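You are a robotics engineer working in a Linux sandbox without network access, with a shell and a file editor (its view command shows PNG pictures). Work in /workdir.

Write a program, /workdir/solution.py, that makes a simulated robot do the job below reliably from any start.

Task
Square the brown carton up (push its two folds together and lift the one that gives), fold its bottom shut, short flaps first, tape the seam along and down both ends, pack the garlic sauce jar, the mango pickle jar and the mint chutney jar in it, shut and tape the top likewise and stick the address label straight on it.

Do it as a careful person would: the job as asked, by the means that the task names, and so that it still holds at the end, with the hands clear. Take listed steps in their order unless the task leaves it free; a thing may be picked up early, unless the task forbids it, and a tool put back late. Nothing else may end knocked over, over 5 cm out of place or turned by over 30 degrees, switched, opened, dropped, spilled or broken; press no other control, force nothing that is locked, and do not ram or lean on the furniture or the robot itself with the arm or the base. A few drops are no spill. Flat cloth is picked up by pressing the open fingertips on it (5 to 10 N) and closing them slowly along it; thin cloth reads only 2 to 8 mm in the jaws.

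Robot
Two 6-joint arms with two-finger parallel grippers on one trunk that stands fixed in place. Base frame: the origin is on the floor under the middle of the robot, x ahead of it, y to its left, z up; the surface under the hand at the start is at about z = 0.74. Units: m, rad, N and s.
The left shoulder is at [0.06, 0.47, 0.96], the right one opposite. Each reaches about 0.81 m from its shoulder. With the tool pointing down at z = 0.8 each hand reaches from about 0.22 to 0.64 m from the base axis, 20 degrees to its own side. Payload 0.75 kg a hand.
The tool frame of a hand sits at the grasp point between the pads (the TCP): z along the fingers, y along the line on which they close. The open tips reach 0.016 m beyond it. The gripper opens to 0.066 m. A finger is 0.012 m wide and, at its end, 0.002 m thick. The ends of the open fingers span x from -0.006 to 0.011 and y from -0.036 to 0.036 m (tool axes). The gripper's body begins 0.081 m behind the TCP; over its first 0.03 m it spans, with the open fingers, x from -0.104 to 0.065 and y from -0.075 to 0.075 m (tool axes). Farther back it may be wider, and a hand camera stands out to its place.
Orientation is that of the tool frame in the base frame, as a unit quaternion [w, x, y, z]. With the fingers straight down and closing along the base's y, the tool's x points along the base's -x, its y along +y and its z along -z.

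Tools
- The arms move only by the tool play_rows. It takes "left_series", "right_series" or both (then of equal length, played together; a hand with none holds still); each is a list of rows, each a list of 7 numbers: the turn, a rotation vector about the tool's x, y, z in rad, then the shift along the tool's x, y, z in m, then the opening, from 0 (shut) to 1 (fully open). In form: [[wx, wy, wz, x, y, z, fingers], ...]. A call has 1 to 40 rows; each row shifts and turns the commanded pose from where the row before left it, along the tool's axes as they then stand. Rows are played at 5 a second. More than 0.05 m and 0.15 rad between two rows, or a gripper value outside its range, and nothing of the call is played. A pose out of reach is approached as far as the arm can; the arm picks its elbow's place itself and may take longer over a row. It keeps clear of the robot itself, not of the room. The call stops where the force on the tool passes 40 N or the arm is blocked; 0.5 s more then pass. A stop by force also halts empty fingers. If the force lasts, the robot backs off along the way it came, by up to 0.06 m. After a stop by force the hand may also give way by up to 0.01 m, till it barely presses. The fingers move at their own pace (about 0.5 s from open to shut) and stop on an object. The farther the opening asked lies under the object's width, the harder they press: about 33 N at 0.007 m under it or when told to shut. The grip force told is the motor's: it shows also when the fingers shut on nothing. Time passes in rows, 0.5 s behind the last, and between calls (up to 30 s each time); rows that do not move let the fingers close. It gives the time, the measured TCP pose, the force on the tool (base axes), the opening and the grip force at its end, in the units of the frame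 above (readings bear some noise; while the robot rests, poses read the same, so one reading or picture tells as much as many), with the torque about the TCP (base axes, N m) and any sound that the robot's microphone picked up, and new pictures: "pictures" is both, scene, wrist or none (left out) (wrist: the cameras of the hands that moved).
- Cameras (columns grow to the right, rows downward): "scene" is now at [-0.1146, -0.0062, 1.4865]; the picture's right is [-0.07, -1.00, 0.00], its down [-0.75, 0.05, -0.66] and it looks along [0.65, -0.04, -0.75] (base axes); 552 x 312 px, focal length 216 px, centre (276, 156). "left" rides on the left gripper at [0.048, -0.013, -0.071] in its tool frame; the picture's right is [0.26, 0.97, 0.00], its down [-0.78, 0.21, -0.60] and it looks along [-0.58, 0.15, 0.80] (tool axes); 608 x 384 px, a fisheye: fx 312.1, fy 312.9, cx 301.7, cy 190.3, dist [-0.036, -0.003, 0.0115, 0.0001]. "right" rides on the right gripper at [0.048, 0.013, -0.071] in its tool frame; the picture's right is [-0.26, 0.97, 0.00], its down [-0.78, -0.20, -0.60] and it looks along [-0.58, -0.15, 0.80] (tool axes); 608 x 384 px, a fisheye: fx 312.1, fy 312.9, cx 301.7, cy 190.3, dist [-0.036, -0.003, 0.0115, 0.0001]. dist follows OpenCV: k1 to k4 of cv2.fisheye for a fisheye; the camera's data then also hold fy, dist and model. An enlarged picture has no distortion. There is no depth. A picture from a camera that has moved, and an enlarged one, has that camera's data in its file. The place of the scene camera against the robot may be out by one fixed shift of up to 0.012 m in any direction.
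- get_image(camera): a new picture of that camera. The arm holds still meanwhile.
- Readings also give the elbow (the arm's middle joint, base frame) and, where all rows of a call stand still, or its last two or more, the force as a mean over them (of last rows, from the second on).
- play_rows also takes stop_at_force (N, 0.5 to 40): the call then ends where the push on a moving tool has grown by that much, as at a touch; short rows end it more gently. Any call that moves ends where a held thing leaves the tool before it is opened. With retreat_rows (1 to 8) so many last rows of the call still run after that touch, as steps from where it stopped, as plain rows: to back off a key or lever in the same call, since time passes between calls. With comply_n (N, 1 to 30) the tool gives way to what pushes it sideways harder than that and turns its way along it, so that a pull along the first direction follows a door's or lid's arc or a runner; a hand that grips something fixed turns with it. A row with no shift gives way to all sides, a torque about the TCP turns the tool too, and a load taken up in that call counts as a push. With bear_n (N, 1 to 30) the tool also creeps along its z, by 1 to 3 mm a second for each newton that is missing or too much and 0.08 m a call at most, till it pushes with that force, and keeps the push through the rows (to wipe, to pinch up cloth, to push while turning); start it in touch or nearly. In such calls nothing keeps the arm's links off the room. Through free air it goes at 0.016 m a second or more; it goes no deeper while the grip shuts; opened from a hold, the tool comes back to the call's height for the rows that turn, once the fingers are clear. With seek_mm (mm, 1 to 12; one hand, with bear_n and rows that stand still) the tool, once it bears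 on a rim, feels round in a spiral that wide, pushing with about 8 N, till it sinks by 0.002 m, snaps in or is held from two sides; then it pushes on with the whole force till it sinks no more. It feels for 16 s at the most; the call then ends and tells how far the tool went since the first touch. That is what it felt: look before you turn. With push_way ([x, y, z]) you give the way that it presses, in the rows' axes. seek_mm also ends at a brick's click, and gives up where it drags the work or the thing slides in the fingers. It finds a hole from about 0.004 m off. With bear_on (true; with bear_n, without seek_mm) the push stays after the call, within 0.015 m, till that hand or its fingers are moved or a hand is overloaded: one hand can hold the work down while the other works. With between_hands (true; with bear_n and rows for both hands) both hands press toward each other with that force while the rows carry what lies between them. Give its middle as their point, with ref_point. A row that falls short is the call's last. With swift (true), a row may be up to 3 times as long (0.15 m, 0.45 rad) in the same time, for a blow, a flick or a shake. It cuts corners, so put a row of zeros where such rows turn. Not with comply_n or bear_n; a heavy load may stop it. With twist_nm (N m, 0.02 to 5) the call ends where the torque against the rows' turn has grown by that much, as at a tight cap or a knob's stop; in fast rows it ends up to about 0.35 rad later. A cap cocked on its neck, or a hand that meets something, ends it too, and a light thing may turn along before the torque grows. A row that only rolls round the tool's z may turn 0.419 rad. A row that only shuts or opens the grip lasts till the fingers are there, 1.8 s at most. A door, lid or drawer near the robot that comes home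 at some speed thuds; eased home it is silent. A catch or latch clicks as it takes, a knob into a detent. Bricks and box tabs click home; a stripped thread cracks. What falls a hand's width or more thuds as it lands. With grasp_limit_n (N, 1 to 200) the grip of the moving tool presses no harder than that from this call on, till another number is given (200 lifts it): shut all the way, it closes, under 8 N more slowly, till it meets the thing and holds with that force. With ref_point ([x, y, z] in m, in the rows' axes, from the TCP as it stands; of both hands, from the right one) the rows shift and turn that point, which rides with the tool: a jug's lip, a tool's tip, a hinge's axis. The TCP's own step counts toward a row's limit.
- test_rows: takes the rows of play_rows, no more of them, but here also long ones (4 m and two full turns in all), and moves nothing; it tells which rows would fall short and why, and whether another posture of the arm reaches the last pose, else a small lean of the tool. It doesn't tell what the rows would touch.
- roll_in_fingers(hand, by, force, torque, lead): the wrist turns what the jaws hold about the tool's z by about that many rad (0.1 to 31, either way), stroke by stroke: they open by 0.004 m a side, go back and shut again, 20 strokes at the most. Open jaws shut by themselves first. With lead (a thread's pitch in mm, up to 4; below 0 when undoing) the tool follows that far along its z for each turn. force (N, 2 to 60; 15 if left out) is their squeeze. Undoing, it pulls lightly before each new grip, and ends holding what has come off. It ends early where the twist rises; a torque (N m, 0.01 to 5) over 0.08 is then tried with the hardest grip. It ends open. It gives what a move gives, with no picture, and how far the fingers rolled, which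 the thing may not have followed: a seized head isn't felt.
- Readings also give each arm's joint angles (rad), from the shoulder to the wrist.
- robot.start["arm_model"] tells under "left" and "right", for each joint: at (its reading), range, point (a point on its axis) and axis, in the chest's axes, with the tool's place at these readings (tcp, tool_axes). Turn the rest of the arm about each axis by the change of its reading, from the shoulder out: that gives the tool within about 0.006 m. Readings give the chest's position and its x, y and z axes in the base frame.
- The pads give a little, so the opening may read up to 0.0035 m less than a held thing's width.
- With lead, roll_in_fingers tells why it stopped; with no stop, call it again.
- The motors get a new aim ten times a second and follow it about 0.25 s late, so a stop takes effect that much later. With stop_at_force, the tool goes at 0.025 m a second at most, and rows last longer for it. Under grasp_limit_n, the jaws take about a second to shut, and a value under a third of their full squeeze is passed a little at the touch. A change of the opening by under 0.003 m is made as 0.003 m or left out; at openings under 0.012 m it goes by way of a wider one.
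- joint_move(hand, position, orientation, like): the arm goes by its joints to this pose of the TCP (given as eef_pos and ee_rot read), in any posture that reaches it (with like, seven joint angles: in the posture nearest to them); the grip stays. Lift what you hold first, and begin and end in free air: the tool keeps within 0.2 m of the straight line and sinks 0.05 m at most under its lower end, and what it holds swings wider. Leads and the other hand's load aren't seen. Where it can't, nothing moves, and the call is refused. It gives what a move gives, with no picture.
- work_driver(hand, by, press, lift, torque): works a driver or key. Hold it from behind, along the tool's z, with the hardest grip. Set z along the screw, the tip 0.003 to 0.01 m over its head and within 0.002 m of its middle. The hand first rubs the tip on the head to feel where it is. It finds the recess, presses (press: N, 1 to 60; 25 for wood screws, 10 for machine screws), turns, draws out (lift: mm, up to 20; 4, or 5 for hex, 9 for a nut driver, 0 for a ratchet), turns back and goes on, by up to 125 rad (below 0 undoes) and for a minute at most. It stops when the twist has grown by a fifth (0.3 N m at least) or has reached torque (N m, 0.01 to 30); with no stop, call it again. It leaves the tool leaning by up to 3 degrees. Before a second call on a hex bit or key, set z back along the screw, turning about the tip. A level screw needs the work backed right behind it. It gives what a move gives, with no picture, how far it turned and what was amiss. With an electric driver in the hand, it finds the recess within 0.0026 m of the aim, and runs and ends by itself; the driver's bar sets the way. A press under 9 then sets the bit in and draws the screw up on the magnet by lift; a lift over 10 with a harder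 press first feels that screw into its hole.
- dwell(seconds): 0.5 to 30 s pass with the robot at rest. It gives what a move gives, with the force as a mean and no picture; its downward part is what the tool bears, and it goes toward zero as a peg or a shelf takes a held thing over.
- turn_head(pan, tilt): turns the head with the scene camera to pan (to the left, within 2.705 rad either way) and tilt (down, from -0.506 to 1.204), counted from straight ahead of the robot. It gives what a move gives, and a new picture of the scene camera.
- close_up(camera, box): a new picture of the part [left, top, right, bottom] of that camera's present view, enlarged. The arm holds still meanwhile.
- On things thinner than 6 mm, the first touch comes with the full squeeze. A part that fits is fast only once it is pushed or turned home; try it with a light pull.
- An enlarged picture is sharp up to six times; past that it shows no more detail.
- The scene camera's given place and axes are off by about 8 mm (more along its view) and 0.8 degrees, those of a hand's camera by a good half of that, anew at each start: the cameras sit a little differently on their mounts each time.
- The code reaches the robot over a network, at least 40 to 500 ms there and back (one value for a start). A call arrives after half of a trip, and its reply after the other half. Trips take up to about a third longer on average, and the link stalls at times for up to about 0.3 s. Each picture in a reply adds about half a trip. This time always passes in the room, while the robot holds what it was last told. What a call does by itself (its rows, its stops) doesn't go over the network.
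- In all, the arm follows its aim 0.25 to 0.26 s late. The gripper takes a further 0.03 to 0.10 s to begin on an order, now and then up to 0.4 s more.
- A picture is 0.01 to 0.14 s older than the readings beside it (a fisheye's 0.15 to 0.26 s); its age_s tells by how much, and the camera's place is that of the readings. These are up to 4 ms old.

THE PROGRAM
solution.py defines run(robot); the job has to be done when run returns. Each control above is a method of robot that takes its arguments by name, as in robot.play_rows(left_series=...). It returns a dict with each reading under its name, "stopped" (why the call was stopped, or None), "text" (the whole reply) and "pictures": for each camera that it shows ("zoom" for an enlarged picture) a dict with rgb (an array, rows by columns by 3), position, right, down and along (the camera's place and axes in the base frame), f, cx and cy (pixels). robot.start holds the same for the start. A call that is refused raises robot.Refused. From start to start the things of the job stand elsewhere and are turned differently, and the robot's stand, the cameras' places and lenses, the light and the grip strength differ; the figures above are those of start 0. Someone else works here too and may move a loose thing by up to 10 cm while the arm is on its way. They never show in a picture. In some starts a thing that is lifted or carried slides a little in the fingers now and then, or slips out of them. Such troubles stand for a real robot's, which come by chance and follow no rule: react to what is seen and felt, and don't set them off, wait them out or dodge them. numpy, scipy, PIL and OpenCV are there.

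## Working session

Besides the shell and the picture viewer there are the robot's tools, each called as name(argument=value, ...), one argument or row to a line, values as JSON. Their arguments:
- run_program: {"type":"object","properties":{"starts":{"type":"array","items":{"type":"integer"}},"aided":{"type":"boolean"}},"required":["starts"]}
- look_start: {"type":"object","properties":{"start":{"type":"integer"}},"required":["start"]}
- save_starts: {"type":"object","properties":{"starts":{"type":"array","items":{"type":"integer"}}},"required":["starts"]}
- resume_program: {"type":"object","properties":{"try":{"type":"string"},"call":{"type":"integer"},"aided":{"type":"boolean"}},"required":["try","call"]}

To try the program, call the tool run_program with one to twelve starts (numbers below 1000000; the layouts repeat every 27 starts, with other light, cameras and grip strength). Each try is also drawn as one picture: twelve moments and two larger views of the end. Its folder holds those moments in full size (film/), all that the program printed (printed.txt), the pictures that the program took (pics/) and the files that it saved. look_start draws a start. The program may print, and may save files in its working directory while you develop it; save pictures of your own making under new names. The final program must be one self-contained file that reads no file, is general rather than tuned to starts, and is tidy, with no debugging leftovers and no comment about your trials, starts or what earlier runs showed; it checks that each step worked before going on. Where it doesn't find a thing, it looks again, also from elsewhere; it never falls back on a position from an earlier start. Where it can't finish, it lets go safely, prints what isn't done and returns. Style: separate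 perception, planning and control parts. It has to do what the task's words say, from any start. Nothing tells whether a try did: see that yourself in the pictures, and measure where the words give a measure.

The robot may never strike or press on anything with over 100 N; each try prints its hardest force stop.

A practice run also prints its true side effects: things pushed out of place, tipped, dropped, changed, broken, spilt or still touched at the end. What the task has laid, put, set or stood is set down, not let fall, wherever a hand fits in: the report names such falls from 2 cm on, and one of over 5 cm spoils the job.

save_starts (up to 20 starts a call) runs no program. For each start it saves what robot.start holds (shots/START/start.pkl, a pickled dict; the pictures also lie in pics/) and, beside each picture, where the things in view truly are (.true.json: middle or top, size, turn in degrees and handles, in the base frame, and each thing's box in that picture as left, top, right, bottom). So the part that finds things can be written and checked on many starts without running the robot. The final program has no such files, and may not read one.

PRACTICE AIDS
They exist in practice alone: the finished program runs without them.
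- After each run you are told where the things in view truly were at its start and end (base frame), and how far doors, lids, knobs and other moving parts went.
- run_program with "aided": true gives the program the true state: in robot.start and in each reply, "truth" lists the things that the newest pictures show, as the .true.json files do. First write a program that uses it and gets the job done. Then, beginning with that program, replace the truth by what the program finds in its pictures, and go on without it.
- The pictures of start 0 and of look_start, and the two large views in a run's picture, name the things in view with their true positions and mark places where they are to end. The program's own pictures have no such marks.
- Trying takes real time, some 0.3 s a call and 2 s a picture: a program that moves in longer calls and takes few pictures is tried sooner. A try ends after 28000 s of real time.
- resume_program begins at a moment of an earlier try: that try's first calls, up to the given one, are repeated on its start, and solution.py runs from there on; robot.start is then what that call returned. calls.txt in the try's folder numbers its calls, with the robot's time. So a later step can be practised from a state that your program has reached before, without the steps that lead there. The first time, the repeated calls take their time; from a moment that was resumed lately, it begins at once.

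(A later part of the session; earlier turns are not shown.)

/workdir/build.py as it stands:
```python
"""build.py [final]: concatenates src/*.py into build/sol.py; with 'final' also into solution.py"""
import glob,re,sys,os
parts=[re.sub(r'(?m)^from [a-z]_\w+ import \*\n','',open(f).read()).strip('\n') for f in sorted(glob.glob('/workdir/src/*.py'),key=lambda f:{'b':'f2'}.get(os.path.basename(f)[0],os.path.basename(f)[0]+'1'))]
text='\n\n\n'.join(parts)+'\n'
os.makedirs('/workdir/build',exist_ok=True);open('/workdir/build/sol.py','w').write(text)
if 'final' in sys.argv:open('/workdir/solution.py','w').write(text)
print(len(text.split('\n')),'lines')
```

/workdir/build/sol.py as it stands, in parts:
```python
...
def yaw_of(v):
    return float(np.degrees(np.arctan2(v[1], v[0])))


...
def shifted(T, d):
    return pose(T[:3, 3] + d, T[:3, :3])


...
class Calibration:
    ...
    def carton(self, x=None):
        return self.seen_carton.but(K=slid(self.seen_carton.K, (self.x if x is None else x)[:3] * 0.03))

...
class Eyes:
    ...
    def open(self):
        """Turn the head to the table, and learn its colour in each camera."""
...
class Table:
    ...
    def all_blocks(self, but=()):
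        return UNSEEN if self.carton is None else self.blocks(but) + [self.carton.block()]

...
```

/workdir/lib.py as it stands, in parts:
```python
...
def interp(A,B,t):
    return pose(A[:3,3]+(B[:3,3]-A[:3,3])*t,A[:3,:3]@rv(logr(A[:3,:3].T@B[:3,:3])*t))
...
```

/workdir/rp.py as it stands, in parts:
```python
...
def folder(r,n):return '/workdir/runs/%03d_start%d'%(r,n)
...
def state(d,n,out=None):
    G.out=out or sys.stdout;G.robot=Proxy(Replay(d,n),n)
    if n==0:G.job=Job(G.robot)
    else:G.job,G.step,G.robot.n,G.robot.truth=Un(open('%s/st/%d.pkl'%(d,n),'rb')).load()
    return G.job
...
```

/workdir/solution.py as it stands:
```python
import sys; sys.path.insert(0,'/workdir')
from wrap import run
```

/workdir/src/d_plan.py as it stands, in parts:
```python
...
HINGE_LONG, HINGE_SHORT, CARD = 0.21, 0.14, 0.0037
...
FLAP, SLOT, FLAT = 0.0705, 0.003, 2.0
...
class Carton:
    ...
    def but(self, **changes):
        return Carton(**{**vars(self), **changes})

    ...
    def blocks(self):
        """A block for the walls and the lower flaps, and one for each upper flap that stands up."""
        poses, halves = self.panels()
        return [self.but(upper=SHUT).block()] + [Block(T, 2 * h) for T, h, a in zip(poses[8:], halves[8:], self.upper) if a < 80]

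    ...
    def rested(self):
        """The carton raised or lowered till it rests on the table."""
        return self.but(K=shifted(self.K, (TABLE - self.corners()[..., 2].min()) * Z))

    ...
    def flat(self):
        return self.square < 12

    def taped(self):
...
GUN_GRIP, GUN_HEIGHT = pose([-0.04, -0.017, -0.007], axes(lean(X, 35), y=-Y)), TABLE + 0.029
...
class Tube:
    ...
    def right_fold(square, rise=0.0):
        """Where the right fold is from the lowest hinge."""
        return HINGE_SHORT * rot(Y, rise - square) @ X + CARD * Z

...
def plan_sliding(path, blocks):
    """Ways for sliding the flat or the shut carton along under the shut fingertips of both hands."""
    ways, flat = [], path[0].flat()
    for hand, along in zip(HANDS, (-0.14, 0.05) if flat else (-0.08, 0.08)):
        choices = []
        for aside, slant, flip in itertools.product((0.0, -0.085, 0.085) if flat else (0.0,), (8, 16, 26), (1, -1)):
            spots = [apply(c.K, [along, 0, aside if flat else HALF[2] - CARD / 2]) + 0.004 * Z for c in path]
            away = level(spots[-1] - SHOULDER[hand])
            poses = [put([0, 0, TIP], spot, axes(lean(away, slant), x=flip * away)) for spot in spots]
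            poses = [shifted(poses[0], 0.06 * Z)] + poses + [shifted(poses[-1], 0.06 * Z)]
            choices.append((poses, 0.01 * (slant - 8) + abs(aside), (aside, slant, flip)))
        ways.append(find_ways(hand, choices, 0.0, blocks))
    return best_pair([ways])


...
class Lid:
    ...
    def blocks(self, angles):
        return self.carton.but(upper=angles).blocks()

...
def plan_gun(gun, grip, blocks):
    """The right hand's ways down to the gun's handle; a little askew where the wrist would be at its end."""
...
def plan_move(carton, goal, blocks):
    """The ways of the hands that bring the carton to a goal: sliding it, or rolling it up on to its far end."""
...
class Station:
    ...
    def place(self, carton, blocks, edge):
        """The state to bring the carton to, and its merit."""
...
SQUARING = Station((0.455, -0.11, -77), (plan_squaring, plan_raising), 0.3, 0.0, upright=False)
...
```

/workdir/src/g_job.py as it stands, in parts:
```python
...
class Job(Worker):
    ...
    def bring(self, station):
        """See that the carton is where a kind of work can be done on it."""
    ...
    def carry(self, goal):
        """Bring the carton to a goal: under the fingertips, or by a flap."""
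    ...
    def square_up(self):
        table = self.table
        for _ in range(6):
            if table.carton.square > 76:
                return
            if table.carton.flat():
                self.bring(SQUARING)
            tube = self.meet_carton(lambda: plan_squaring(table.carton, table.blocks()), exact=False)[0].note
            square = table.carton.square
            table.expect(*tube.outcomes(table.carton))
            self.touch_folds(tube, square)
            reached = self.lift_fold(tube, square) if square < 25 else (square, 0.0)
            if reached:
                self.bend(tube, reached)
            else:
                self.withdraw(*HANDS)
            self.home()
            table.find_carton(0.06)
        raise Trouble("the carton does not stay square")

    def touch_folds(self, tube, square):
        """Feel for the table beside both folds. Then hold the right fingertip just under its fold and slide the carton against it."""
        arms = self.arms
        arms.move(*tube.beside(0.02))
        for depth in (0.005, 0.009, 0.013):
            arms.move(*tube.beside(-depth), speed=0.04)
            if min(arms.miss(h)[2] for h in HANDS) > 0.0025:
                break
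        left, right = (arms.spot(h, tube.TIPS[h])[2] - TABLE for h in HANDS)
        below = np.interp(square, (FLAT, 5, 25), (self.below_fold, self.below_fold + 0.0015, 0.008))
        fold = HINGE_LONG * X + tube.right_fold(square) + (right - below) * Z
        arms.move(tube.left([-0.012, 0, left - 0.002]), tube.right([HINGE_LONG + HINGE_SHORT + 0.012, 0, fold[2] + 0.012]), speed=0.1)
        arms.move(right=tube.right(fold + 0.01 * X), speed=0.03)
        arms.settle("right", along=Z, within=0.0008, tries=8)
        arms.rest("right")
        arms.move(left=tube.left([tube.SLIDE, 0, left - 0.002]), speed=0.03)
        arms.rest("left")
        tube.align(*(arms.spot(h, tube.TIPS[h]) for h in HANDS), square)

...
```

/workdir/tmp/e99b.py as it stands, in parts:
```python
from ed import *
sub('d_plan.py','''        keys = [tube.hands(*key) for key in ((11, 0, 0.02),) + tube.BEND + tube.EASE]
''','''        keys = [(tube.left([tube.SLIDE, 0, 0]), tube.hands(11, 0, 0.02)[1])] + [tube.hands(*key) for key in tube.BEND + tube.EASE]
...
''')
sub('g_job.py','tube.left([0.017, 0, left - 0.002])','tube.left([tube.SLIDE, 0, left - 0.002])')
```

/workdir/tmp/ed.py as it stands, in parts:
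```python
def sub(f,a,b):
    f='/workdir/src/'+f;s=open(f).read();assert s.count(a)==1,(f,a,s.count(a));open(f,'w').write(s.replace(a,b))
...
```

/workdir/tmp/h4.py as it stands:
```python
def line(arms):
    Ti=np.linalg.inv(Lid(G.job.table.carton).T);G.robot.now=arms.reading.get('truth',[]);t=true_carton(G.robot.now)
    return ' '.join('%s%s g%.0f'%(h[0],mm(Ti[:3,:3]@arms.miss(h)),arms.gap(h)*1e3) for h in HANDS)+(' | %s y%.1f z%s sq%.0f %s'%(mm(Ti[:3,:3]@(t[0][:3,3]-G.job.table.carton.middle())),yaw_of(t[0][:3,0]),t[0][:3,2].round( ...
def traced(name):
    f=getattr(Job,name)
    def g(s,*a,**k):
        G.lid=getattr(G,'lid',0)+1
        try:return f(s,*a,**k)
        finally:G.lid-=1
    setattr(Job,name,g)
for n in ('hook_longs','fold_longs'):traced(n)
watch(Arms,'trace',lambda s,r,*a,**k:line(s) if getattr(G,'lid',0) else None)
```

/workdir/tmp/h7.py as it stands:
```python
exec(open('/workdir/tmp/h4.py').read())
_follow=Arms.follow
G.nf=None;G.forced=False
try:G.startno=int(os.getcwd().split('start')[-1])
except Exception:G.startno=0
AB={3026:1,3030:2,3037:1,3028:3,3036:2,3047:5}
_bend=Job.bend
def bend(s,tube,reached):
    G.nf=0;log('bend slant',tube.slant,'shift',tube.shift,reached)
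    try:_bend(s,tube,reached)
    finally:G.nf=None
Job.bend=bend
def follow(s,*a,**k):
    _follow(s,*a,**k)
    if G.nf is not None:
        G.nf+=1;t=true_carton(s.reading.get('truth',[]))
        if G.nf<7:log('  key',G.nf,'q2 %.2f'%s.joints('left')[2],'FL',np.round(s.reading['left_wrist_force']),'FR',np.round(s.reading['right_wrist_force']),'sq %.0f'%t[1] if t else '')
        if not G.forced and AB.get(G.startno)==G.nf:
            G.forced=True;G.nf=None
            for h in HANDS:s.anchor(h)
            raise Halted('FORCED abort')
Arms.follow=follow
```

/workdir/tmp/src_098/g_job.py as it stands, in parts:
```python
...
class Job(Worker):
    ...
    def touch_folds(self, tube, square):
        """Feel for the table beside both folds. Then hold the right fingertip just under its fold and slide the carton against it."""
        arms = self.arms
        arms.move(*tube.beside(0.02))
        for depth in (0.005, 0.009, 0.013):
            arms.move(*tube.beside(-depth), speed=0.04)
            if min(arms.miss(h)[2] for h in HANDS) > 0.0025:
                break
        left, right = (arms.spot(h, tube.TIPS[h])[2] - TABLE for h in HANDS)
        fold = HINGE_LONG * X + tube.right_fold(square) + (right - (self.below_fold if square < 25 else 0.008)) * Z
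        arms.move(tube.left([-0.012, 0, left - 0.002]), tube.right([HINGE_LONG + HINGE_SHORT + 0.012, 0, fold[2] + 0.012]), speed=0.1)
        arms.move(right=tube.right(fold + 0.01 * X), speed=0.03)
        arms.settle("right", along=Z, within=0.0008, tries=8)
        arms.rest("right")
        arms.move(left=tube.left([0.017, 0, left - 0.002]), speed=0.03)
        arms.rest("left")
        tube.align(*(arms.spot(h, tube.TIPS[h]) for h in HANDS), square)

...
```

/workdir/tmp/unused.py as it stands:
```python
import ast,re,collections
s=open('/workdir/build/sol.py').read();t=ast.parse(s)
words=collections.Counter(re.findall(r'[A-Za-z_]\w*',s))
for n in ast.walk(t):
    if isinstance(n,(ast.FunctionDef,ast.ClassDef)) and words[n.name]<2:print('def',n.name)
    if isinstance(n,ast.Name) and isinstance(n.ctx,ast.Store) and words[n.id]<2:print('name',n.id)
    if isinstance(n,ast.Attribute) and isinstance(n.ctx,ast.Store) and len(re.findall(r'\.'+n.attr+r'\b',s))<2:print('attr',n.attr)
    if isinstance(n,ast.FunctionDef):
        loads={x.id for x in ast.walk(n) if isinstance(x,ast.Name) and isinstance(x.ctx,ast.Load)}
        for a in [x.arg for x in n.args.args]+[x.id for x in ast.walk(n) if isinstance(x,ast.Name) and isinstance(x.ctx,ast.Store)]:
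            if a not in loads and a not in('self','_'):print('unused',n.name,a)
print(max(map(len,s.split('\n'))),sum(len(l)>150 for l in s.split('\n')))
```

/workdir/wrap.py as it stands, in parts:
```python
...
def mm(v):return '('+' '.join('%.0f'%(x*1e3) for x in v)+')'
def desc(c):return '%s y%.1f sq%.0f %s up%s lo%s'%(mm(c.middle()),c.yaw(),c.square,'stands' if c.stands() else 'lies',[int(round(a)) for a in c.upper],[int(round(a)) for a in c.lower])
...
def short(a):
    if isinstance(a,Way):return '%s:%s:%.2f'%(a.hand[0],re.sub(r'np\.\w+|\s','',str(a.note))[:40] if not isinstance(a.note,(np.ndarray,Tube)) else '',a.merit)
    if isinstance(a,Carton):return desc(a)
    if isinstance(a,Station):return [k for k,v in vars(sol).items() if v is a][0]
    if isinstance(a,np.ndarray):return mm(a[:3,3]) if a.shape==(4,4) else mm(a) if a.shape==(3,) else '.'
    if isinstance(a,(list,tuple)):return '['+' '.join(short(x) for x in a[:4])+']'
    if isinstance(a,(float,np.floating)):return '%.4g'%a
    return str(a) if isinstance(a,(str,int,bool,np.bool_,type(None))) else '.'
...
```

```bash
cd /workdir/tmp; cat > e100.py <<'E'
from ed import *
sub('d_plan.py','''        return self.square < 12
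''','''        """Whether it lies flat, or near enough to be pressed flat."""
        return self.square < 50
''')
sub('d_plan.py','''    ways, flat = [], path[0].flat()
''','''    ways, flat = [], path[0].flat()
    hover = 0.06 + flat * HINGE_SHORT * np.sin(np.radians(path[0].square - FLAT))
    path = [c.but(square=FLAT).rested() if flat else c for c in path]
''')
sub('d_plan.py','[shifted(poses[0], 0.06 * Z)] + poses + [shifted(poses[-1], 0.06 * Z)]','[shifted(poses[0], hover * Z)] + poses + [shifted(poses[-1], hover * Z)]')
sub('d_plan.py','(0.0,), (8, 16, 26), (1, -1)):','(0.0,), (8, 16, 26, 36), (1, -1)):')
sub('g_job.py','''            if table.carton.flat():
                self.bring(SQUARING)
''','''            if table.carton.flat():
                if table.carton.square > 9:  # Half open, it neither slides nor takes the squeeze as it should.
                    self.carry(table.carton.but(square=6.0).rested())
                self.bring(SQUARING)
''')
sub('g_job.py','''        below = np.interp(square, (FLAT, 5, 25), (self.below_fold, self.below_fold + 0.0015, 0.008))
        fold = HINGE_LONG * X + tube.right_fold(square) + (right - below) * Z
''','''        fold = HINGE_LONG * X + tube.right_fold(square) + (right - (self.below_fold if square < 25 else 0.008)) * Z
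''')
E
python3 e100.py; cd ..; python3 build.py; cat > tmp/q11.py <<'E'
import sys;sys.path.insert(0,"/workdir")
from rp import *
for n,c in [(3030,110),(3028,124),(3026,176),(3047,149),(3037,201)]:
    job=state(folder(99,n),c,open('/dev/null','w'));ca=job.table.carton;blocks=job.table.blocks();g=ca.but(square=6.0).rested()
    try:
        print(n,desc(ca),short(plan_move(ca,g,blocks)),end=' ');t0=time.time()
        print(short(SQUARING.place(g,blocks,job.table.edge)),'%.0f'%(time.time()-t0))
    except Trouble as e:print(n,e)
job=state(folder(98,1112),392,open('/dev/null','w'));t=job.table
print(short(plan_gun(t.gun,GUN_GRIP,t.all_blocks(but=['tape gun']))))
E
python3 tmp/q11.py
```

```text
2856 lines
3030 (424 -196 770) y-76.1 sq22 lies up[0, 0, 0, 0] lo[0, 0, 0, 0] [l:(-0.085,16,-1):0.83 r:(0.0,8,-1):1.00] [(425 -110 751) y-77.0 sq6 lies up[0, 0, 0, 0] lo[0, 0, 0, 0] 0.3102] 2
3028 (472 -217 787) y-71.7 sq39 lies up[0, 0, 0, 0] lo[0, 0, 0, 0] [l:(0.0,36,-1):0.41 r:(0.0,8,-1):0.41] [(440 -155 751) y-77.0 sq6 lies up[0, 0, 0, 0] lo[0, 0, 0, 0] 0.2246] 5
3026 (486 -269 764) y-73.6 sq17 lies up[0, 0, 0, 0] lo[0, 0, 0, 0] [l:(-0.085,36,-1):0.09 r:(0.0,8,-1):0.77] [(470 -185 751) y-77.0 sq6 lies up[0, 0, 0, 0] lo[0, 0, 0, 0] 0.1694] 15
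3047 (497 -182 787) y-77.4 sq38 lies up[0, 0, 0, 0] lo[0, 0, 0, 0] [l:(-0.085,26,-1):0.37 r:(0.0,8,-1):0.37] [(485 -110 751) y-84.0 sq6 lies up[0, 0, 0, 0] lo[0, 0, 0, 0] 0.3102] 4
3037 (457 -109 761) y-75.9 sq14 lies up[0, 0, 0, 0] lo[0, 0, 0, 0] [l:(0.0,8,-1):1.00 r:(0.0,8,-1):1.00] [(455 -110 751) y-77.0 sq6 lies up[0, 0, 0, 0] lo[0, 0, 0, 0] 0.4092] 1
Traceback (most recent call last):
  File "/workdir/tmp/q11.py", line 9, in <module>
    job=state(folder(98,1112),392,open('/dev/null','w'));t=job.table
  File "/workdir/rp.py", line 40, in state
    else:G.job,G.step,G.robot.n,G.robot.truth=Un(open('%s/st/%d.pkl'%(d,n),'rb')).load()
                                                 ~~~~^^^^^^^^^^^^^^^^^^^^^^^^^^^
FileNotFoundError: [Errno 2] No such file or directory: '/workdir/runs/098_start1112/st/392.pkl'
```

```bash
cd /workdir; sed -i 's/^AB=.*/AB={3026:1,3030:2,3064:1,3028:3,3053:3,3047:1,3046:2}/' tmp/h7.py; cp -r src tmp/src_100; ls runs/098_start1112/st | sort -n | tail -4; python3 - <<'E'
import sys;sys.path.insert(0,"/workdir")
from rp import *
job=state(folder(98,1112),175,open('/dev/null','w')) if os.path.exists(folder(98,1112)+'/st/175.pkl') else None
n=sorted(int(f[:-4]) for f in os.listdir(folder(98,1112)+'/st'))[-1]
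job=state(folder(98,1112),n,open('/dev/null','w'));t=job.table
print(mm(t.gun[:3,3]),yaw_of(t.gun[:3,0]),short(plan_gun(t.gun,GUN_GRIP,t.all_blocks(but=['tape gun']))))
E
```

```text
393.pkl
398.pkl
403.pkl
408.pkl
(510 -524 769) 48.23437017287308 [r:-30:-0.27 r:-30:-0.27]
```

run_program(
  starts=[3026,3030,3064,3028,3053,3047,3046],
  aided=true,
)

```text
start 3026: the program ran to its end; ended at 294 s after 173 calls; force stops 0; side effects: none; picture: runs/100_start3026/film.png
truly, at the start (base frame, m): brown carton middle [0.498, -0.118, 0.742], turned -84.0 degrees; garlic sauce jar middle [0.422, 0.124, 0.782], turned 80.0 degrees; brown carton inside top [0.453, -0.123, 0.813], turned -84.0 degrees; mango pickle jar middle [0.435, 0.202, 0.782], turned 80.0 degrees; mint chutney jar middle [0.449, 0.281, 0.782], turned 80.0 degrees; address label middle [0.618, 0.12, 0.815], turned -68.0 degrees; brown carton left bottom flap middle [0.412, -0.092, 0.748], turned to 0.0 degrees (shut 90.0, open 0.0); brown carton front bottom flap middle [0.412, -0.127, 0.742], turned to 0.0 degrees (shut 90.0, open 0.0); brown carton back bottom flap middle [0.426, -0.266, 0.751], turned to 0.0 degrees (shut 90.0, open 0.0); brown carton left wall middle [0.494, -0.083, 0.748], turned to 2.0 degrees (shut 90.0, open 0.0); preserves board middle [0.435, 0.202, 0.744], turned 80.0 degrees; brown carton back wall middle [0.512, -0.257, 0.751], turned to 178.0 degrees (shut 90.0, open 0.0); brown carton left top flap middle [0.576, -0.075, 0.748], turned to 0.0 degrees (shut 90.0, open 0.0); brown carton front top flap middle [0.584, -0.11, 0.742], turned to 0.0 degrees (shut 90.0, open 0.0); brown carton back top flap middle [0.598, -0.249, 0.751],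 turned to 0.0 degrees (shut 90.0, open 0.0); label feeder middle [0.649, 0.132, 0.777], turned -68.0 degrees
truly, at the end (base frame, m): brown carton middle [0.48, -0.224, 0.742], turned -78.0 degrees; garlic sauce jar middle [0.422, 0.124, 0.782], turned 80.0 degrees; mango pickle jar middle [0.435, 0.202, 0.782], turned 80.0 degrees; mint chutney jar middle [0.449, 0.281, 0.782], turned 80.0 degrees; address label middle [0.618, 0.12, 0.815], turned -68.0 degrees; brown carton back bottom flap middle [0.397, -0.249, 0.885], turned to 0.0 degrees (shut 90.0, open 0.0); striped tea towel middle [0.066, 0.63, 0.987], its own corners [[0.207, 0.637, 0.862], [-0.068, 0.643, 0.861], [-0.068, 0.621, 0.87], [0.206, 0.625, 0.869]], 6% lying open; brown carton right bottom flap middle [0.423, -0.349, 0.813], turned to -0.0 degrees (shut 90.0, open 0.0); brown carton back wall middle [0.482, -0.23, 0.885], turned to 92.8 degrees (shut 90.0, open 0.0); brown carton right wall middle [0.504, -0.332, 0.814], turned to 87.2 degrees (shut 90.0, open 0.0); brown carton left bottom flap middle [0.378, -0.14, 0.814], turned to 0.4 degrees (shut 90.0, open 0.0); brown carton front bottom flap middle [0.396, -0.242, 0.742], turned to 0.0 degrees (shut 90.0, open 0.0); brown carton back top flap middle [0.566, -0.212, 0.885], turned to 0.0 degrees (shut 90.0, open 0.0); red tape gun middle [0.524, -0.509, 0.769], turned 11.0 degrees; brown carton right top flap middle [0.584, -0.314, 0.813], turned to -0.0 degrees (shut 90.0, open 0.0); preserves board middle [0.435, 0.202, 0.744], turned 80.0 degrees
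truly, parts that move: brown carton left bottom flap turns from 90 (shut) to 0 (open) degrees: 0 at the start, 0 to 0.4 on the way, 0.4 at the end; brown carton front bottom flap turns from 90 (shut) to 0 (open) degrees: 0 at the start, 0 to 0.4 on the way, 0 at the end; brown carton back bottom flap turns from 90 (shut) to 0 (open) degrees: 0 at the start, 0 to 0 on the way, 0 at the end; brown carton left wall turns from 90 (shut) to 0 (open) degrees: 2 at the start, 2 to 135 on the way, 87.2 at the end; brown carton back wall turns from 90 (shut) to 0 (open) degrees: 178 at the start, 45 to 178 on the way, 92.8 at the end; brown carton left top flap turns from 90 (shut) to 0 (open) degrees: 0 at the start, 0 to 0 on the way, -0 at the end; brown carton front top flap turns from 90 (shut) to 0 (open) degrees: 0 at the start, 0 to 0.4 on the way, 0.4 at the end; brown carton back top flap turns from 90 (shut) to 0 (open) degrees: 0 at the start, 0 to 0 on the way, 0 at the end
18:04:21 [110] Trouble in squaring the carton up: FORCED abort
steps 0:143 1:294 cpu 34 18:11:48

start 3030: the program ran to its end; ended at 273 s after 162 calls; force stops 0; side effects: none; picture: runs/100_start3030/film.png
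truly, at the start (base frame, m): brown carton middle [0.399, -0.104, 0.742], turned -76.0 degrees; garlic sauce jar middle [0.351, 0.33, 0.782], turned -75.0 degrees; brown carton inside top [0.356, -0.115, 0.813], turned -76.0 degrees; mango pickle jar middle [0.372, 0.253, 0.782], turned -75.0 degrees; mint chutney jar middle [0.393, 0.176, 0.782], turned -75.0 degrees; address label middle [0.532, 0.211, 0.815], turned -80.0 degrees; brown carton left wall middle [0.391, -0.07, 0.748], turned to 2.0 degrees (shut 90.0, open 0.0); brown carton left bottom flap middle [0.311, -0.09, 0.748], turned to 0.0 degrees (shut 90.0, open 0.0); brown carton front bottom flap middle [0.315, -0.125, 0.742], turned to 0.0 degrees (shut 90.0, open 0.0); brown carton left top flap middle [0.471, -0.051, 0.748], turned to 0.0 degrees (shut 90.0, open 0.0); brown carton front top flap middle [0.483, -0.084, 0.742], turned to 0.0 degrees (shut 90.0, open 0.0); brown carton back wall middle [0.432, -0.241, 0.751], turned to 178.0 degrees (shut 90.0, open 0.0); brown carton back bottom flap middle [0.348, -0.261, 0.751], turned to 0.0 degrees (shut 90.0, open 0.0); brown carton back top flap middle [0.516, -0.22, 0.751], turned to 0.0 degrees (shut 90.0, open 0.0); preserves board middle [0.372, 0.253, 0.744], turned -75.0 degrees; label feeder middle [0.565, 0.217, 0.777], turned -80.0 degrees
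truly, at the end (base frame, m): brown carton middle [0.434, -0.139, 0.742], turned -75.0 degrees; garlic sauce jar middle [0.351, 0.33, 0.782], turned -75.0 degrees; brown carton inside top [0.391, -0.15, 0.813], turned -75.0 degrees; mango pickle jar middle [0.372, 0.253, 0.782], turned -75.0 degrees; mint chutney jar middle [0.393, 0.176, 0.782], turned -75.0 degrees; address label middle [0.532, 0.211, 0.815], turned -80.0 degrees; brown carton back bottom flap middle [0.358, -0.186, 0.883], turned to 0.1 degrees (shut 90.0, open 0.0); brown carton right bottom flap middle [0.386, -0.276, 0.812], turned to -0.0 degrees (shut 90.0, open 0.0); striped tea towel middle [-0.034, 0.63, 0.987], its own corners [[0.107, 0.637, 0.862], [-0.168, 0.643, 0.861], [-0.168, 0.621, 0.87], [0.106, 0.625, 0.869]], 6% lying open; brown carton back wall middle [0.441, -0.164, 0.883], turned to 100.8 degrees (shut 90.0, open 0.0); red tape gun middle [0.433, -0.495, 0.769], turned 10.0 degrees; brown carton right wall middle [0.465, -0.255, 0.812], turned to 79.2 degrees (shut 90.0, open 0.0); preserves board middle [0.372, 0.253, 0.744], turned -75.0 degrees; brown carton front bottom flap middle [0.351, -0.161, 0.742], turned to 0.5 degrees (shut 90.0, open 0.0); brown carton back top flap middle [0.524, -0.142, 0.883], turned to -0.6 degrees (shut 90.0, open 0.0); brown carton right top flap middle [0.545, -0.233, 0.812], turned to -0.0 degrees (shut 90.0, open 0.0)
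truly, parts that move: brown carton left wall turns from 90 (shut) to 0 (open) degrees: 2 at the start, 2 to 135 on the way, 79.2 at the end; brown carton left bottom flap turns from 90 (shut) to 0 (open) degrees: 0 at the start, 0 to 0 on the way, 0 at the end; brown carton front bottom flap turns from 90 (shut) to 0 (open) degrees: 0 at the start, 0 to 0.5 on the way, 0.5 at the end; brown carton left top flap turns from 90 (shut) to 0 (open) degrees: 0 at the start, 0 to 0.2 on the way, 0.2 at the end; brown carton front top flap turns from 90 (shut) to 0 (open) degrees: 0 at the start, -0.1 to 0.6 on the way, 0.6 at the end; brown carton back wall turns from 90 (shut) to 0 (open) degrees: 178 at the start, 45 to 178 on the way, 100.8 at the end; brown carton back bottom flap turns from 90 (shut) to 0 (open) degrees: 0 at the start, 0 to 0.1 on the way, 0.1 at the end; brown carton back top flap turns from 90 (shut) to 0 (open) degrees: 0 at the start, -0.7 to 0 on the way, -0.6 at the end
18:04:23 [100] Trouble in squaring the carton up: FORCED abort
steps 0:141 1:273 cpu 18 18:11:03

start 3064: the program ran to its end; ended at 293 s after 163 calls; force stops 0; side effects: none; picture: runs/100_start3064/film.png
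truly, at the start (base frame, m): brown carton middle [0.461, -0.12, 0.742], turned -102.0 degrees; garlic sauce jar middle [0.386, 0.233, 0.782], turned 71.0 degrees; brown carton inside top [0.418, -0.11, 0.813], turned -102.0 degrees; mango pickle jar middle [0.411, 0.309, 0.782], turned 71.0 degrees; mint chutney jar middle [0.437, 0.384, 0.782], turned 71.0 degrees; address label middle [0.562, 0.186, 0.815], turned -87.0 degrees; brown carton left bottom flap middle [0.388, -0.068, 0.748], turned to 0.0 degrees (shut 90.0, open 0.0); brown carton front bottom flap middle [0.377, -0.101, 0.742], turned to 0.0 degrees (shut 90.0, open 0.0); brown carton left wall middle [0.469, -0.085, 0.748], turned to 2.0 degrees (shut 90.0, open 0.0); brown carton back bottom flap middle [0.347, -0.238, 0.751], turned to 0.0 degrees (shut 90.0, open 0.0); brown carton left top flap middle [0.549, -0.103, 0.748], turned to 0.0 degrees (shut 90.0, open 0.0); brown carton front top flap middle [0.545, -0.138, 0.742], turned to 0.0 degrees (shut 90.0, open 0.0); brown carton back wall middle [0.431, -0.256, 0.751], turned to 178.0 degrees (shut 90.0, open 0.0); preserves board middle [0.411, 0.309, 0.744], turned 71.0 degrees; brown carton back top flap middle [0.515, -0.275, 0.751], turned to 0.0 degrees (shut 90.0, open 0.0); label feeder middle [0.595, 0.187, 0.777], turned -87.0 degrees
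truly, at the end (base frame, m): brown carton middle [0.451, -0.14, 0.742], turned -80.0 degrees; garlic sauce jar middle [0.386, 0.233, 0.782], turned 71.0 degrees; brown carton inside top [0.407, -0.148, 0.813], turned -80.0 degrees; mango pickle jar middle [0.411, 0.309, 0.782], turned 71.0 degrees; mint chutney jar middle [0.437, 0.384, 0.782], turned 71.0 degrees; address label middle [0.562, 0.186, 0.815], turned -87.0 degrees; striped tea towel middle [0.016, 0.63, 0.987], its own corners [[0.157, 0.637, 0.862], [-0.118, 0.643, 0.861], [-0.118, 0.621, 0.87], [0.155, 0.625, 0.869]], 6% lying open; brown carton back bottom flap middle [0.372, -0.184, 0.882], turned to 0.0 degrees (shut 90.0, open 0.0); brown carton right bottom flap middle [0.392, -0.274, 0.812], turned to -0.0 degrees (shut 90.0, open 0.0); brown carton back wall middle [0.457, -0.169, 0.882], turned to 101.9 degrees (shut 90.0, open 0.0); brown carton right wall middle [0.473, -0.26, 0.812], turned to 78.1 degrees (shut 90.0, open 0.0); red tape gun middle [0.457, -0.461, 0.769], turned 6.0 degrees; preserves board middle [0.411, 0.309, 0.744], turned 71.0 degrees; brown carton right top flap middle [0.554, -0.245, 0.812], turned to -0.0 degrees (shut 90.0, open 0.0); brown carton back top flap middle [0.541, -0.153, 0.882], turned to 0.0 degrees (shut 90.0, open 0.0); brown carton front bottom flap middle [0.366, -0.156, 0.742], turned to 0.3 degrees (shut 90.0, open 0.0)
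truly, parts that move: brown carton left bottom flap turns from 90 (shut) to 0 (open) degrees: 0 at the start, -0.1 to 0.4 on the way, -0.1 at the end; brown carton front bottom flap turns from 90 (shut) to 0 (open) degrees: 0 at the start, 0 to 0.7 on the way, 0.3 at the end; brown carton left wall turns from 90 (shut) to 0 (open) degrees: 2 at the start, 2 to 135 on the way, 78.1 at the end; brown carton back bottom flap turns from 90 (shut) to 0 (open) degrees: 0 at the start, 0 to 0 on the way, 0 at the end; brown carton left top flap turns from 90 (shut) to 0 (open) degrees: 0 at the start, -0.1 to 0 on the way, -0.1 at the end; brown carton front top flap turns from 90 (shut) to 0 (open) degrees: 0 at the start, 0 to 0.6 on the way, 0.3 at the end; brown carton back wall turns from 90 (shut) to 0 (open) degrees: 178 at the start, 45 to 178 on the way, 101.9 at the end; brown carton back top flap turns from 90 (shut) to 0 (open) degrees: 0 at the start, 0 to 0 on the way, 0 at the end
18:03:51 [108] Trouble in squaring the carton up: FORCED abort
steps 0:155 1:292 cpu 16 18:11:06

start 3028: the program ran to its end; ended at 304 s after 174 calls; force stops 0; side effects: none; picture: runs/100_start3028/film.png
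truly, at the start (base frame, m): brown carton middle [0.438, -0.125, 0.742], turned -83.0 degrees; garlic sauce jar middle [0.33, 0.068, 0.782], turned 88.0 degrees; brown carton inside top [0.394, -0.13, 0.813], turned -83.0 degrees; mango pickle jar middle [0.332, 0.148, 0.782], turned 88.0 degrees; mint chutney jar middle [0.335, 0.228, 0.782], turned 88.0 degrees; address label middle [0.459, 0.218, 0.815], turned -82.0 degrees; brown carton left bottom flap middle [0.352, -0.099, 0.748], turned to 0.0 degrees (shut 90.0, open 0.0); brown carton front bottom flap middle [0.353, -0.135, 0.742], turned to 0.0 degrees (shut 90.0, open 0.0); brown carton left wall middle [0.434, -0.09, 0.748], turned to 2.0 degrees (shut 90.0, open 0.0); brown carton back bottom flap middle [0.369, -0.274, 0.751], turned to 0.0 degrees (shut 90.0, open 0.0); preserves board middle [0.332, 0.148, 0.744], turned 88.0 degrees; brown carton back wall middle [0.455, -0.263, 0.751], turned to 178.0 degrees (shut 90.0, open 0.0); brown carton left top flap middle [0.516, -0.08, 0.748], turned to 0.0 degrees (shut 90.0, open 0.0); label feeder middle [0.492, 0.223, 0.777], turned -82.0 degrees; brown carton front top flap middle [0.524, -0.114, 0.742], turned to 0.0 degrees (shut 90.0, open 0.0); brown carton back top flap middle [0.541, -0.253, 0.751], turned to 0.0 degrees (shut 90.0, open 0.0)
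truly, at the end (base frame, m): brown carton middle [0.458, -0.212, 0.742], turned -76.0 degrees; garlic sauce jar middle [0.33, 0.068, 0.782], turned 88.0 degrees; brown carton inside top [0.414, -0.223, 0.813], turned -76.0 degrees; mango pickle jar middle [0.332, 0.148, 0.782], turned 88.0 degrees; mint chutney jar middle [0.335, 0.228, 0.782], turned 88.0 degrees; address label middle [0.459, 0.218, 0.815], turned -82.0 degrees; brown carton back bottom flap middle [0.375, -0.239, 0.885], turned to -0.0 degrees (shut 90.0, open 0.0); brown carton right bottom flap middle [0.404, -0.338, 0.813], turned to 0.4 degrees (shut 90.0, open 0.0); brown carton back wall middle [0.459, -0.218, 0.885], turned to 92.8 degrees (shut 90.0, open 0.0); red tape gun middle [0.413, -0.439, 0.769], turned -7.0 degrees; brown carton right wall middle [0.484, -0.319, 0.814], turned to 87.2 degrees (shut 90.0, open 0.0); striped tea towel middle [-0.034, 0.68, 0.987], its own corners [[0.107, 0.687, 0.862], [-0.168, 0.693, 0.861], [-0.168, 0.671, 0.87], [0.106, 0.675, 0.869]], 6% lying open; brown carton front bottom flap middle [0.374, -0.232, 0.742], turned to 0.0 degrees (shut 90.0, open 0.0); brown carton left bottom flap middle [0.353, -0.131, 0.814], turned to 0.3 degrees (shut 90.0, open 0.0); brown carton back top flap middle [0.543, -0.198, 0.886], turned to -1.2 degrees (shut 90.0, open 0.0); brown carton right top flap middle [0.564, -0.299, 0.813], turned to 1.1 degrees (shut 90.0, open 0.0)
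truly, parts that move: brown carton left bottom flap turns from 90 (shut) to 0 (open) degrees: 0 at the start, -0.1 to 0.5 on the way, 0.3 at the end; brown carton front bottom flap turns from 90 (shut) to 0 (open) degrees: 0 at the start, 0 to 0.7 on the way, 0 at the end; brown carton left wall turns from 90 (shut) to 0 (open) degrees: 2 at the start, 2 to 135 on the way, 87.2 at the end; brown carton back bottom flap turns from 90 (shut) to 0 (open) degrees: 0 at the start, 0 to 0 on the way, -0 at the end; brown carton back wall turns from 90 (shut) to 0 (open) degrees: 178 at the start, 45 to 178 on the way, 92.8 at the end; brown carton left top flap turns from 90 (shut) to 0 (open) degrees: 0 at the start, 0 to 0.4 on the way, 0.4 at the end; brown carton front top flap turns from 90 (shut) to 0 (open) degrees: 0 at the start, 0 to 0.3 on the way, 0.1 at the end; brown carton back top flap turns from 90 (shut) to 0 (open) degrees: 0 at the start, -2.2 to 0 on the way, -1.2 at the end
18:03:50 [112] Trouble in squaring the carton up: FORCED abort
steps 0:147 1:304 cpu 28 18:11:37

start 3053: the program ran to its end; ended at 317 s after 171 calls; force stops 0; side effects: none; picture: runs/100_start3053/film.png
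truly, at the start (base frame, m): brown carton middle [0.498, -0.118, 0.742], turned -84.0 degrees; garlic sauce jar middle [0.422, 0.124, 0.782], turned 80.0 degrees; brown carton inside top [0.453, -0.123, 0.813], turned -84.0 degrees; mango pickle jar middle [0.435, 0.202, 0.782], turned 80.0 degrees; mint chutney jar middle [0.449, 0.281, 0.782], turned 80.0 degrees; address label middle [0.618, 0.12, 0.815], turned -68.0 degrees; brown carton left bottom flap middle [0.412, -0.092, 0.748], turned to 0.0 degrees (shut 90.0, open 0.0); brown carton front bottom flap middle [0.412, -0.127, 0.742], turned to 0.0 degrees (shut 90.0, open 0.0); brown carton back bottom flap middle [0.426, -0.266, 0.751], turned to 0.0 degrees (shut 90.0, open 0.0); brown carton left wall middle [0.494, -0.083, 0.748], turned to 2.0 degrees (shut 90.0, open 0.0); preserves board middle [0.435, 0.202, 0.744], turned 80.0 degrees; brown carton back wall middle [0.512, -0.257, 0.751], turned to 178.0 degrees (shut 90.0, open 0.0); brown carton left top flap middle [0.576, -0.075, 0.748], turned to 0.0 degrees (shut 90.0, open 0.0); brown carton front top flap middle [0.584, -0.11, 0.742], turned to 0.0 degrees (shut 90.0, open 0.0); brown carton back top flap middle [0.598, -0.249, 0.751], turned to 0.0 degrees (shut 90.0, open 0.0); label feeder middle [0.649, 0.132, 0.777], turned -68.0 degrees
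truly, at the end (base frame, m): brown carton middle [0.481, -0.225, 0.742], turned -78.0 degrees; garlic sauce jar middle [0.422, 0.124, 0.782], turned 80.0 degrees; mango pickle jar middle [0.435, 0.202, 0.782], turned 80.0 degrees; mint chutney jar middle [0.449, 0.281, 0.782], turned 80.0 degrees; address label middle [0.618, 0.12, 0.815], turned -68.0 degrees; brown carton back bottom flap middle [0.398, -0.248, 0.885], turned to 0.0 degrees (shut 90.0, open 0.0); striped tea towel middle [0.066, 0.63, 0.987], its own corners [[0.207, 0.637, 0.862], [-0.068, 0.643, 0.861], [-0.068, 0.621, 0.87], [0.206, 0.625, 0.869]], 6% lying open; brown carton right bottom flap middle [0.423, -0.349, 0.813], turned to 0.3 degrees (shut 90.0, open 0.0); brown carton back wall middle [0.483, -0.231, 0.885], turned to 92.7 degrees (shut 90.0, open 0.0); brown carton right wall middle [0.504, -0.332, 0.814], turned to 87.3 degrees (shut 90.0, open 0.0); brown carton left bottom flap middle [0.379, -0.14, 0.814], turned to 0.4 degrees (shut 90.0, open 0.0); brown carton front bottom flap middle [0.397, -0.242, 0.742], turned to 0.2 degrees (shut 90.0, open 0.0); brown carton back top flap middle [0.567, -0.213, 0.885], turned to 0.0 degrees (shut 90.0, open 0.0); red tape gun middle [0.524, -0.509, 0.769], turned 11.0 degrees; brown carton right top flap middle [0.585, -0.315, 0.813], turned to 0.1 degrees (shut 90.0, open 0.0); preserves board middle [0.435, 0.202, 0.744], turned 80.0 degrees
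truly, parts that move: brown carton left bottom flap turns from 90 (shut) to 0 (open) degrees: 0 at the start, 0 to 0.4 on the way, 0.4 at the end; brown carton front bottom flap turns from 90 (shut) to 0 (open) degrees: 0 at the start, 0 to 0.5 on the way, 0.2 at the end; brown carton back bottom flap turns from 90 (shut) to 0 (open) degrees: 0 at the start, 0 to 0 on the way, 0 at the end; brown carton left wall turns from 90 (shut) to 0 (open) degrees: 2 at the start, 2 to 135 on the way, 87.3 at the end; brown carton back wall turns from 90 (shut) to 0 (open) degrees: 178 at the start, 45 to 178 on the way, 92.7 at the end; brown carton left top flap turns from 90 (shut) to 0 (open) degrees: 0 at the start, 0 to 0.1 on the way, 0.1 at the end; brown carton front top flap turns from 90 (shut) to 0 (open) degrees: 0 at the start, 0 to 0.2 on the way, 0.2 at the end; brown carton back top flap turns from 90 (shut) to 0 (open) degrees: 0 at the start, 0 to 0 on the way, 0 at the end
18:04:23 [109] Trouble in squaring the carton up: FORCED abort
steps 0:146 1:316 cpu 35 18:12:19

start 3047: the program ran to its end; ended at 294 s after 150 calls; force stops 0; side effects: none; picture: runs/100_start3047/film.png
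truly, at the start (base frame, m): brown carton middle [0.402, -0.087, 0.742], turned -63.0 degrees; garlic sauce jar middle [0.391, 0.135, 0.782], turned 107.0 degrees; brown carton inside top [0.362, -0.107, 0.813], turned -63.0 degrees; mango pickle jar middle [0.367, 0.212, 0.782], turned 107.0 degrees; mint chutney jar middle [0.344, 0.288, 0.782], turned 107.0 degrees; address label middle [0.519, 0.273, 0.815], turned -103.0 degrees; brown carton left wall middle [0.386, -0.056, 0.748], turned to 2.0 degrees (shut 90.0, open 0.0); brown carton left bottom flap middle [0.312, -0.093, 0.748], turned to 0.0 degrees (shut 90.0, open 0.0); brown carton front bottom flap middle [0.324, -0.126, 0.742], turned to 0.0 degrees (shut 90.0, open 0.0); preserves board middle [0.367, 0.212, 0.744], turned 107.0 degrees; brown carton left top flap middle [0.46, -0.019, 0.748], turned to 0.0 degrees (shut 90.0, open 0.0); brown carton front top flap middle [0.479, -0.049, 0.742], turned to 0.0 degrees (shut 90.0, open 0.0); brown carton back wall middle [0.464, -0.212, 0.751], turned to 178.0 degrees (shut 90.0, open 0.0); brown carton back bottom flap middle [0.387, -0.251, 0.751], turned to 0.0 degrees (shut 90.0, open 0.0); label feeder middle [0.551, 0.265, 0.777], turned -103.0 degrees; brown carton back top flap middle [0.541, -0.174, 0.751], turned to 0.0 degrees (shut 90.0, open 0.0)
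truly, at the end (base frame, m): brown carton middle [0.484, -0.133, 0.742], turned -83.0 degrees; garlic sauce jar middle [0.391, 0.135, 0.782], turned 107.0 degrees; brown carton inside top [0.44, -0.139, 0.813], turned -83.0 degrees; mango pickle jar middle [0.367, 0.212, 0.782], turned 107.0 degrees; mint chutney jar middle [0.344, 0.288, 0.782], turned 107.0 degrees; address label middle [0.519, 0.273, 0.815], turned -103.0 degrees; brown carton right bottom flap middle [0.417, -0.256, 0.813], turned to -0.0 degrees (shut 90.0, open 0.0); brown carton back bottom flap middle [0.4, -0.158, 0.885], turned to 0.0 degrees (shut 90.0, open 0.0); red tape gun middle [0.425, -0.387, 0.769], turned -15.0 degrees; brown carton right wall middle [0.499, -0.246, 0.813], turned to 84.4 degrees (shut 90.0, open 0.0); brown carton back wall middle [0.486, -0.146, 0.885], turned to 95.6 degrees (shut 90.0, open 0.0); preserves board middle [0.367, 0.212, 0.744], turned 107.0 degrees
truly, parts that move: brown carton left wall turns from 90 (shut) to 0 (open) degrees: 2 at the start, 2 to 135 on the way, 84.4 at the end; brown carton left bottom flap turns from 90 (shut) to 0 (open) degrees: 0 at the start, 0 to 0.4 on the way, 0.2 at the end; brown carton front bottom flap turns from 90 (shut) to 0 (open) degrees: 0 at the start, 0 to 0.7 on the way, 0.7 at the end; brown carton left top flap turns from 90 (shut) to 0 (open) degrees: 0 at the start, 0 to 0.1 on the way, 0.1 at the end; brown carton front top flap turns from 90 (shut) to 0 (open) degrees: 0 at the start, 0 to 0.4 on the way, 0.4 at the end; brown carton back wall turns from 90 (shut) to 0 (open) degrees: 178 at the start, 45 to 178 on the way, 95.6 at the end; brown carton back bottom flap turns from 90 (shut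) to 0 (open) degrees: 0 at the start, 0 to 0 on the way, 0 at the end; brown carton back top flap turns from 90 (shut) to 0 (open) degrees: 0 at the start, 0 to 0 on the way, 0 at the end
18:03:50 [107] Trouble in squaring the carton up: FORCED abort
steps 0:158 1:292 cpu 20 18:11:06

start 3046: the program ran to its end; ended at 352 s after 170 calls; force stops 0; side effects: none; picture: runs/100_start3046/film.png
truly, at the start (base frame, m): brown carton middle [0.449, -0.103, 0.742], turned -82.0 degrees; garlic sauce jar middle [0.356, 0.08, 0.782], turned 76.0 degrees; brown carton inside top [0.405, -0.109, 0.813], turned -82.0 degrees; mango pickle jar middle [0.375, 0.157, 0.782], turned 76.0 degrees; mint chutney jar middle [0.394, 0.235, 0.782], turned 76.0 degrees; address label middle [0.533, 0.276, 0.815], turned -114.0 degrees; preserves board middle [0.375, 0.157, 0.744], turned 76.0 degrees; brown carton left bottom flap middle [0.363, -0.079, 0.748], turned to 0.0 degrees (shut 90.0, open 0.0); label feeder middle [0.563, 0.263, 0.777], turned -114.0 degrees; brown carton front bottom flap middle [0.364, -0.114, 0.742], turned to 0.0 degrees (shut 90.0, open 0.0); brown carton left wall middle [0.445, -0.068, 0.748], turned to 2.0 degrees (shut 90.0, open 0.0); brown carton back bottom flap middle [0.382, -0.253, 0.751], turned to 0.0 degrees (shut 90.0, open 0.0); brown carton left top flap middle [0.526, -0.057, 0.748], turned to 0.0 degrees (shut 90.0, open 0.0); brown carton back wall middle [0.468, -0.241, 0.751], turned to 178.0 degrees (shut 90.0, open 0.0); brown carton front top flap middle [0.535, -0.091, 0.742], turned to 0.0 degrees (shut 90.0, open 0.0); brown carton back top flap middle [0.553, -0.23, 0.751], turned to 0.0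 degrees (shut 90.0, open 0.0)
truly, at the end (base frame, m): brown carton middle [0.479, -0.185, 0.742], turned -77.0 degrees; garlic sauce jar middle [0.356, 0.08, 0.782], turned 76.0 degrees; brown carton inside top [0.435, -0.195, 0.813], turned -77.0 degrees; mango pickle jar middle [0.375, 0.157, 0.782], turned 76.0 degrees; mint chutney jar middle [0.394, 0.235, 0.782], turned 76.0 degrees; address label middle [0.533, 0.276, 0.815], turned -114.0 degrees; brown carton back bottom flap middle [0.396, -0.211, 0.885], turned to -0.1 degrees (shut 90.0, open 0.0); brown carton right bottom flap middle [0.422, -0.311, 0.813], turned to 0.5 degrees (shut 90.0, open 0.0); red tape gun middle [0.43, -0.454, 0.769], turned 3.0 degrees; brown carton back wall middle [0.481, -0.192, 0.885], turned to 93.1 degrees (shut 90.0, open 0.0); brown carton right wall middle [0.503, -0.293, 0.814], turned to 86.9 degrees (shut 90.0, open 0.0); striped tea towel middle [-0.034, 0.68, 0.987], its own corners [[0.107, 0.687, 0.862], [-0.168, 0.693, 0.861], [-0.168, 0.671, 0.87], [0.106, 0.675, 0.869]], 6% lying open; brown carton front bottom flap middle [0.395, -0.204, 0.742], turned to 0.0 degrees (shut 90.0, open 0.0); brown carton left bottom flap middle [0.376, -0.102, 0.814], turned to 0.4 degrees (shut 90.0, open 0.0); brown carton back top flap middle [0.565, -0.174, 0.886], turned to -1.1 degrees (shut 90.0, open 0.0); preserves board middle [0.375, 0.157, 0.744], turned 76.0 degrees
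truly, parts that move: brown carton left bottom flap turns from 90 (shut) to 0 (open) degrees: 0 at the start, -0.1 to 0.5 on the way, 0.4 at the end; brown carton front bottom flap turns from 90 (shut) to 0 (open) degrees: 0 at the start, 0 to 0.8 on the way, 0 at the end; brown carton left wall turns from 90 (shut) to 0 (open) degrees: 2 at the start, 2 to 135 on the way, 86.9 at the end; brown carton back bottom flap turns from 90 (shut) to 0 (open) degrees: 0 at the start, -0.1 to 0 on the way, -0.1 at the end; brown carton left top flap turns from 90 (shut) to 0 (open) degrees: 0 at the start, 0 to 0 on the way, -0 at the end; brown carton back wall turns from 90 (shut) to 0 (open) degrees: 178 at the start, 45 to 178 on the way, 93.1 at the end; brown carton front top flap turns from 90 (shut) to 0 (open) degrees: 0 at the start, 0 to 1 on the way, 0.4 at the end; brown carton back top flap turns from 90 (shut) to 0 (open) degrees: 0 at the start, -2.2 to 0 on the way, -1.1 at the end
18:03:49 [109] Trouble in squaring the carton up: FORCED abort
steps 0:162 1:350 cpu 41 18:12:37
```

```bash
cd /workdir && python3 build.py final && cp solution.py tmp/solution_101.py && wc -l solution.py && awk 'length>150' solution.py | wc -l && python3 -m py_compile solution.py && python3 tmp/unused.py 2>&1 | tail -20; head -40 solution.py; grep -n "open(\|import \|truth" solution.py | head -30
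```

```text
2856 lines
2855 solution.py
0
150 0
"""Squares a flat carton up, tapes its bottom, packs three jars in it, tapes its top and labels it, with two soft arms.

The parts, in their order:
  Geometry, Arm model  poses, kinematics, and how the joints sag and stick
  Planning             free space, the hands' ways for each piece of work, and where the carton has to stand for it
  Perception           outlines fitted to pictures, the cameras' calibration, and where the things were last seen
  Control              the arms' motion, the tape gun's roller, and the steps of the job with their checks
"""
import contextlib
import functools
import itertools
import re

import cv2
import numpy as np
from scipy.optimize import least_squares
from scipy.spatial.transform import Rotation

# ======================================================================
# Geometry
# ======================================================================

X, Y, Z = np.eye(3)
CORNERS = np.array(list(itertools.product((-1, 1), repeat=3)), float)
HANDS = ("left", "right")
OTHER = {"left": "right", "right": "left"}


class Trouble(Exception):
    """A step could not be done."""


class Halted(Trouble):
    """The arms were stopped on their way."""


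class Slipped(Halted):
    """A hand has lost what it held."""


9:import contextlib
10:import functools
11:import itertools
12:import re
14:import cv2
15:import numpy as np
16:from scipy.optimize import least_squares
17:from scipy.spatial.transform import Rotation
1662:    def open(self):
2431:        eyes.open()
```

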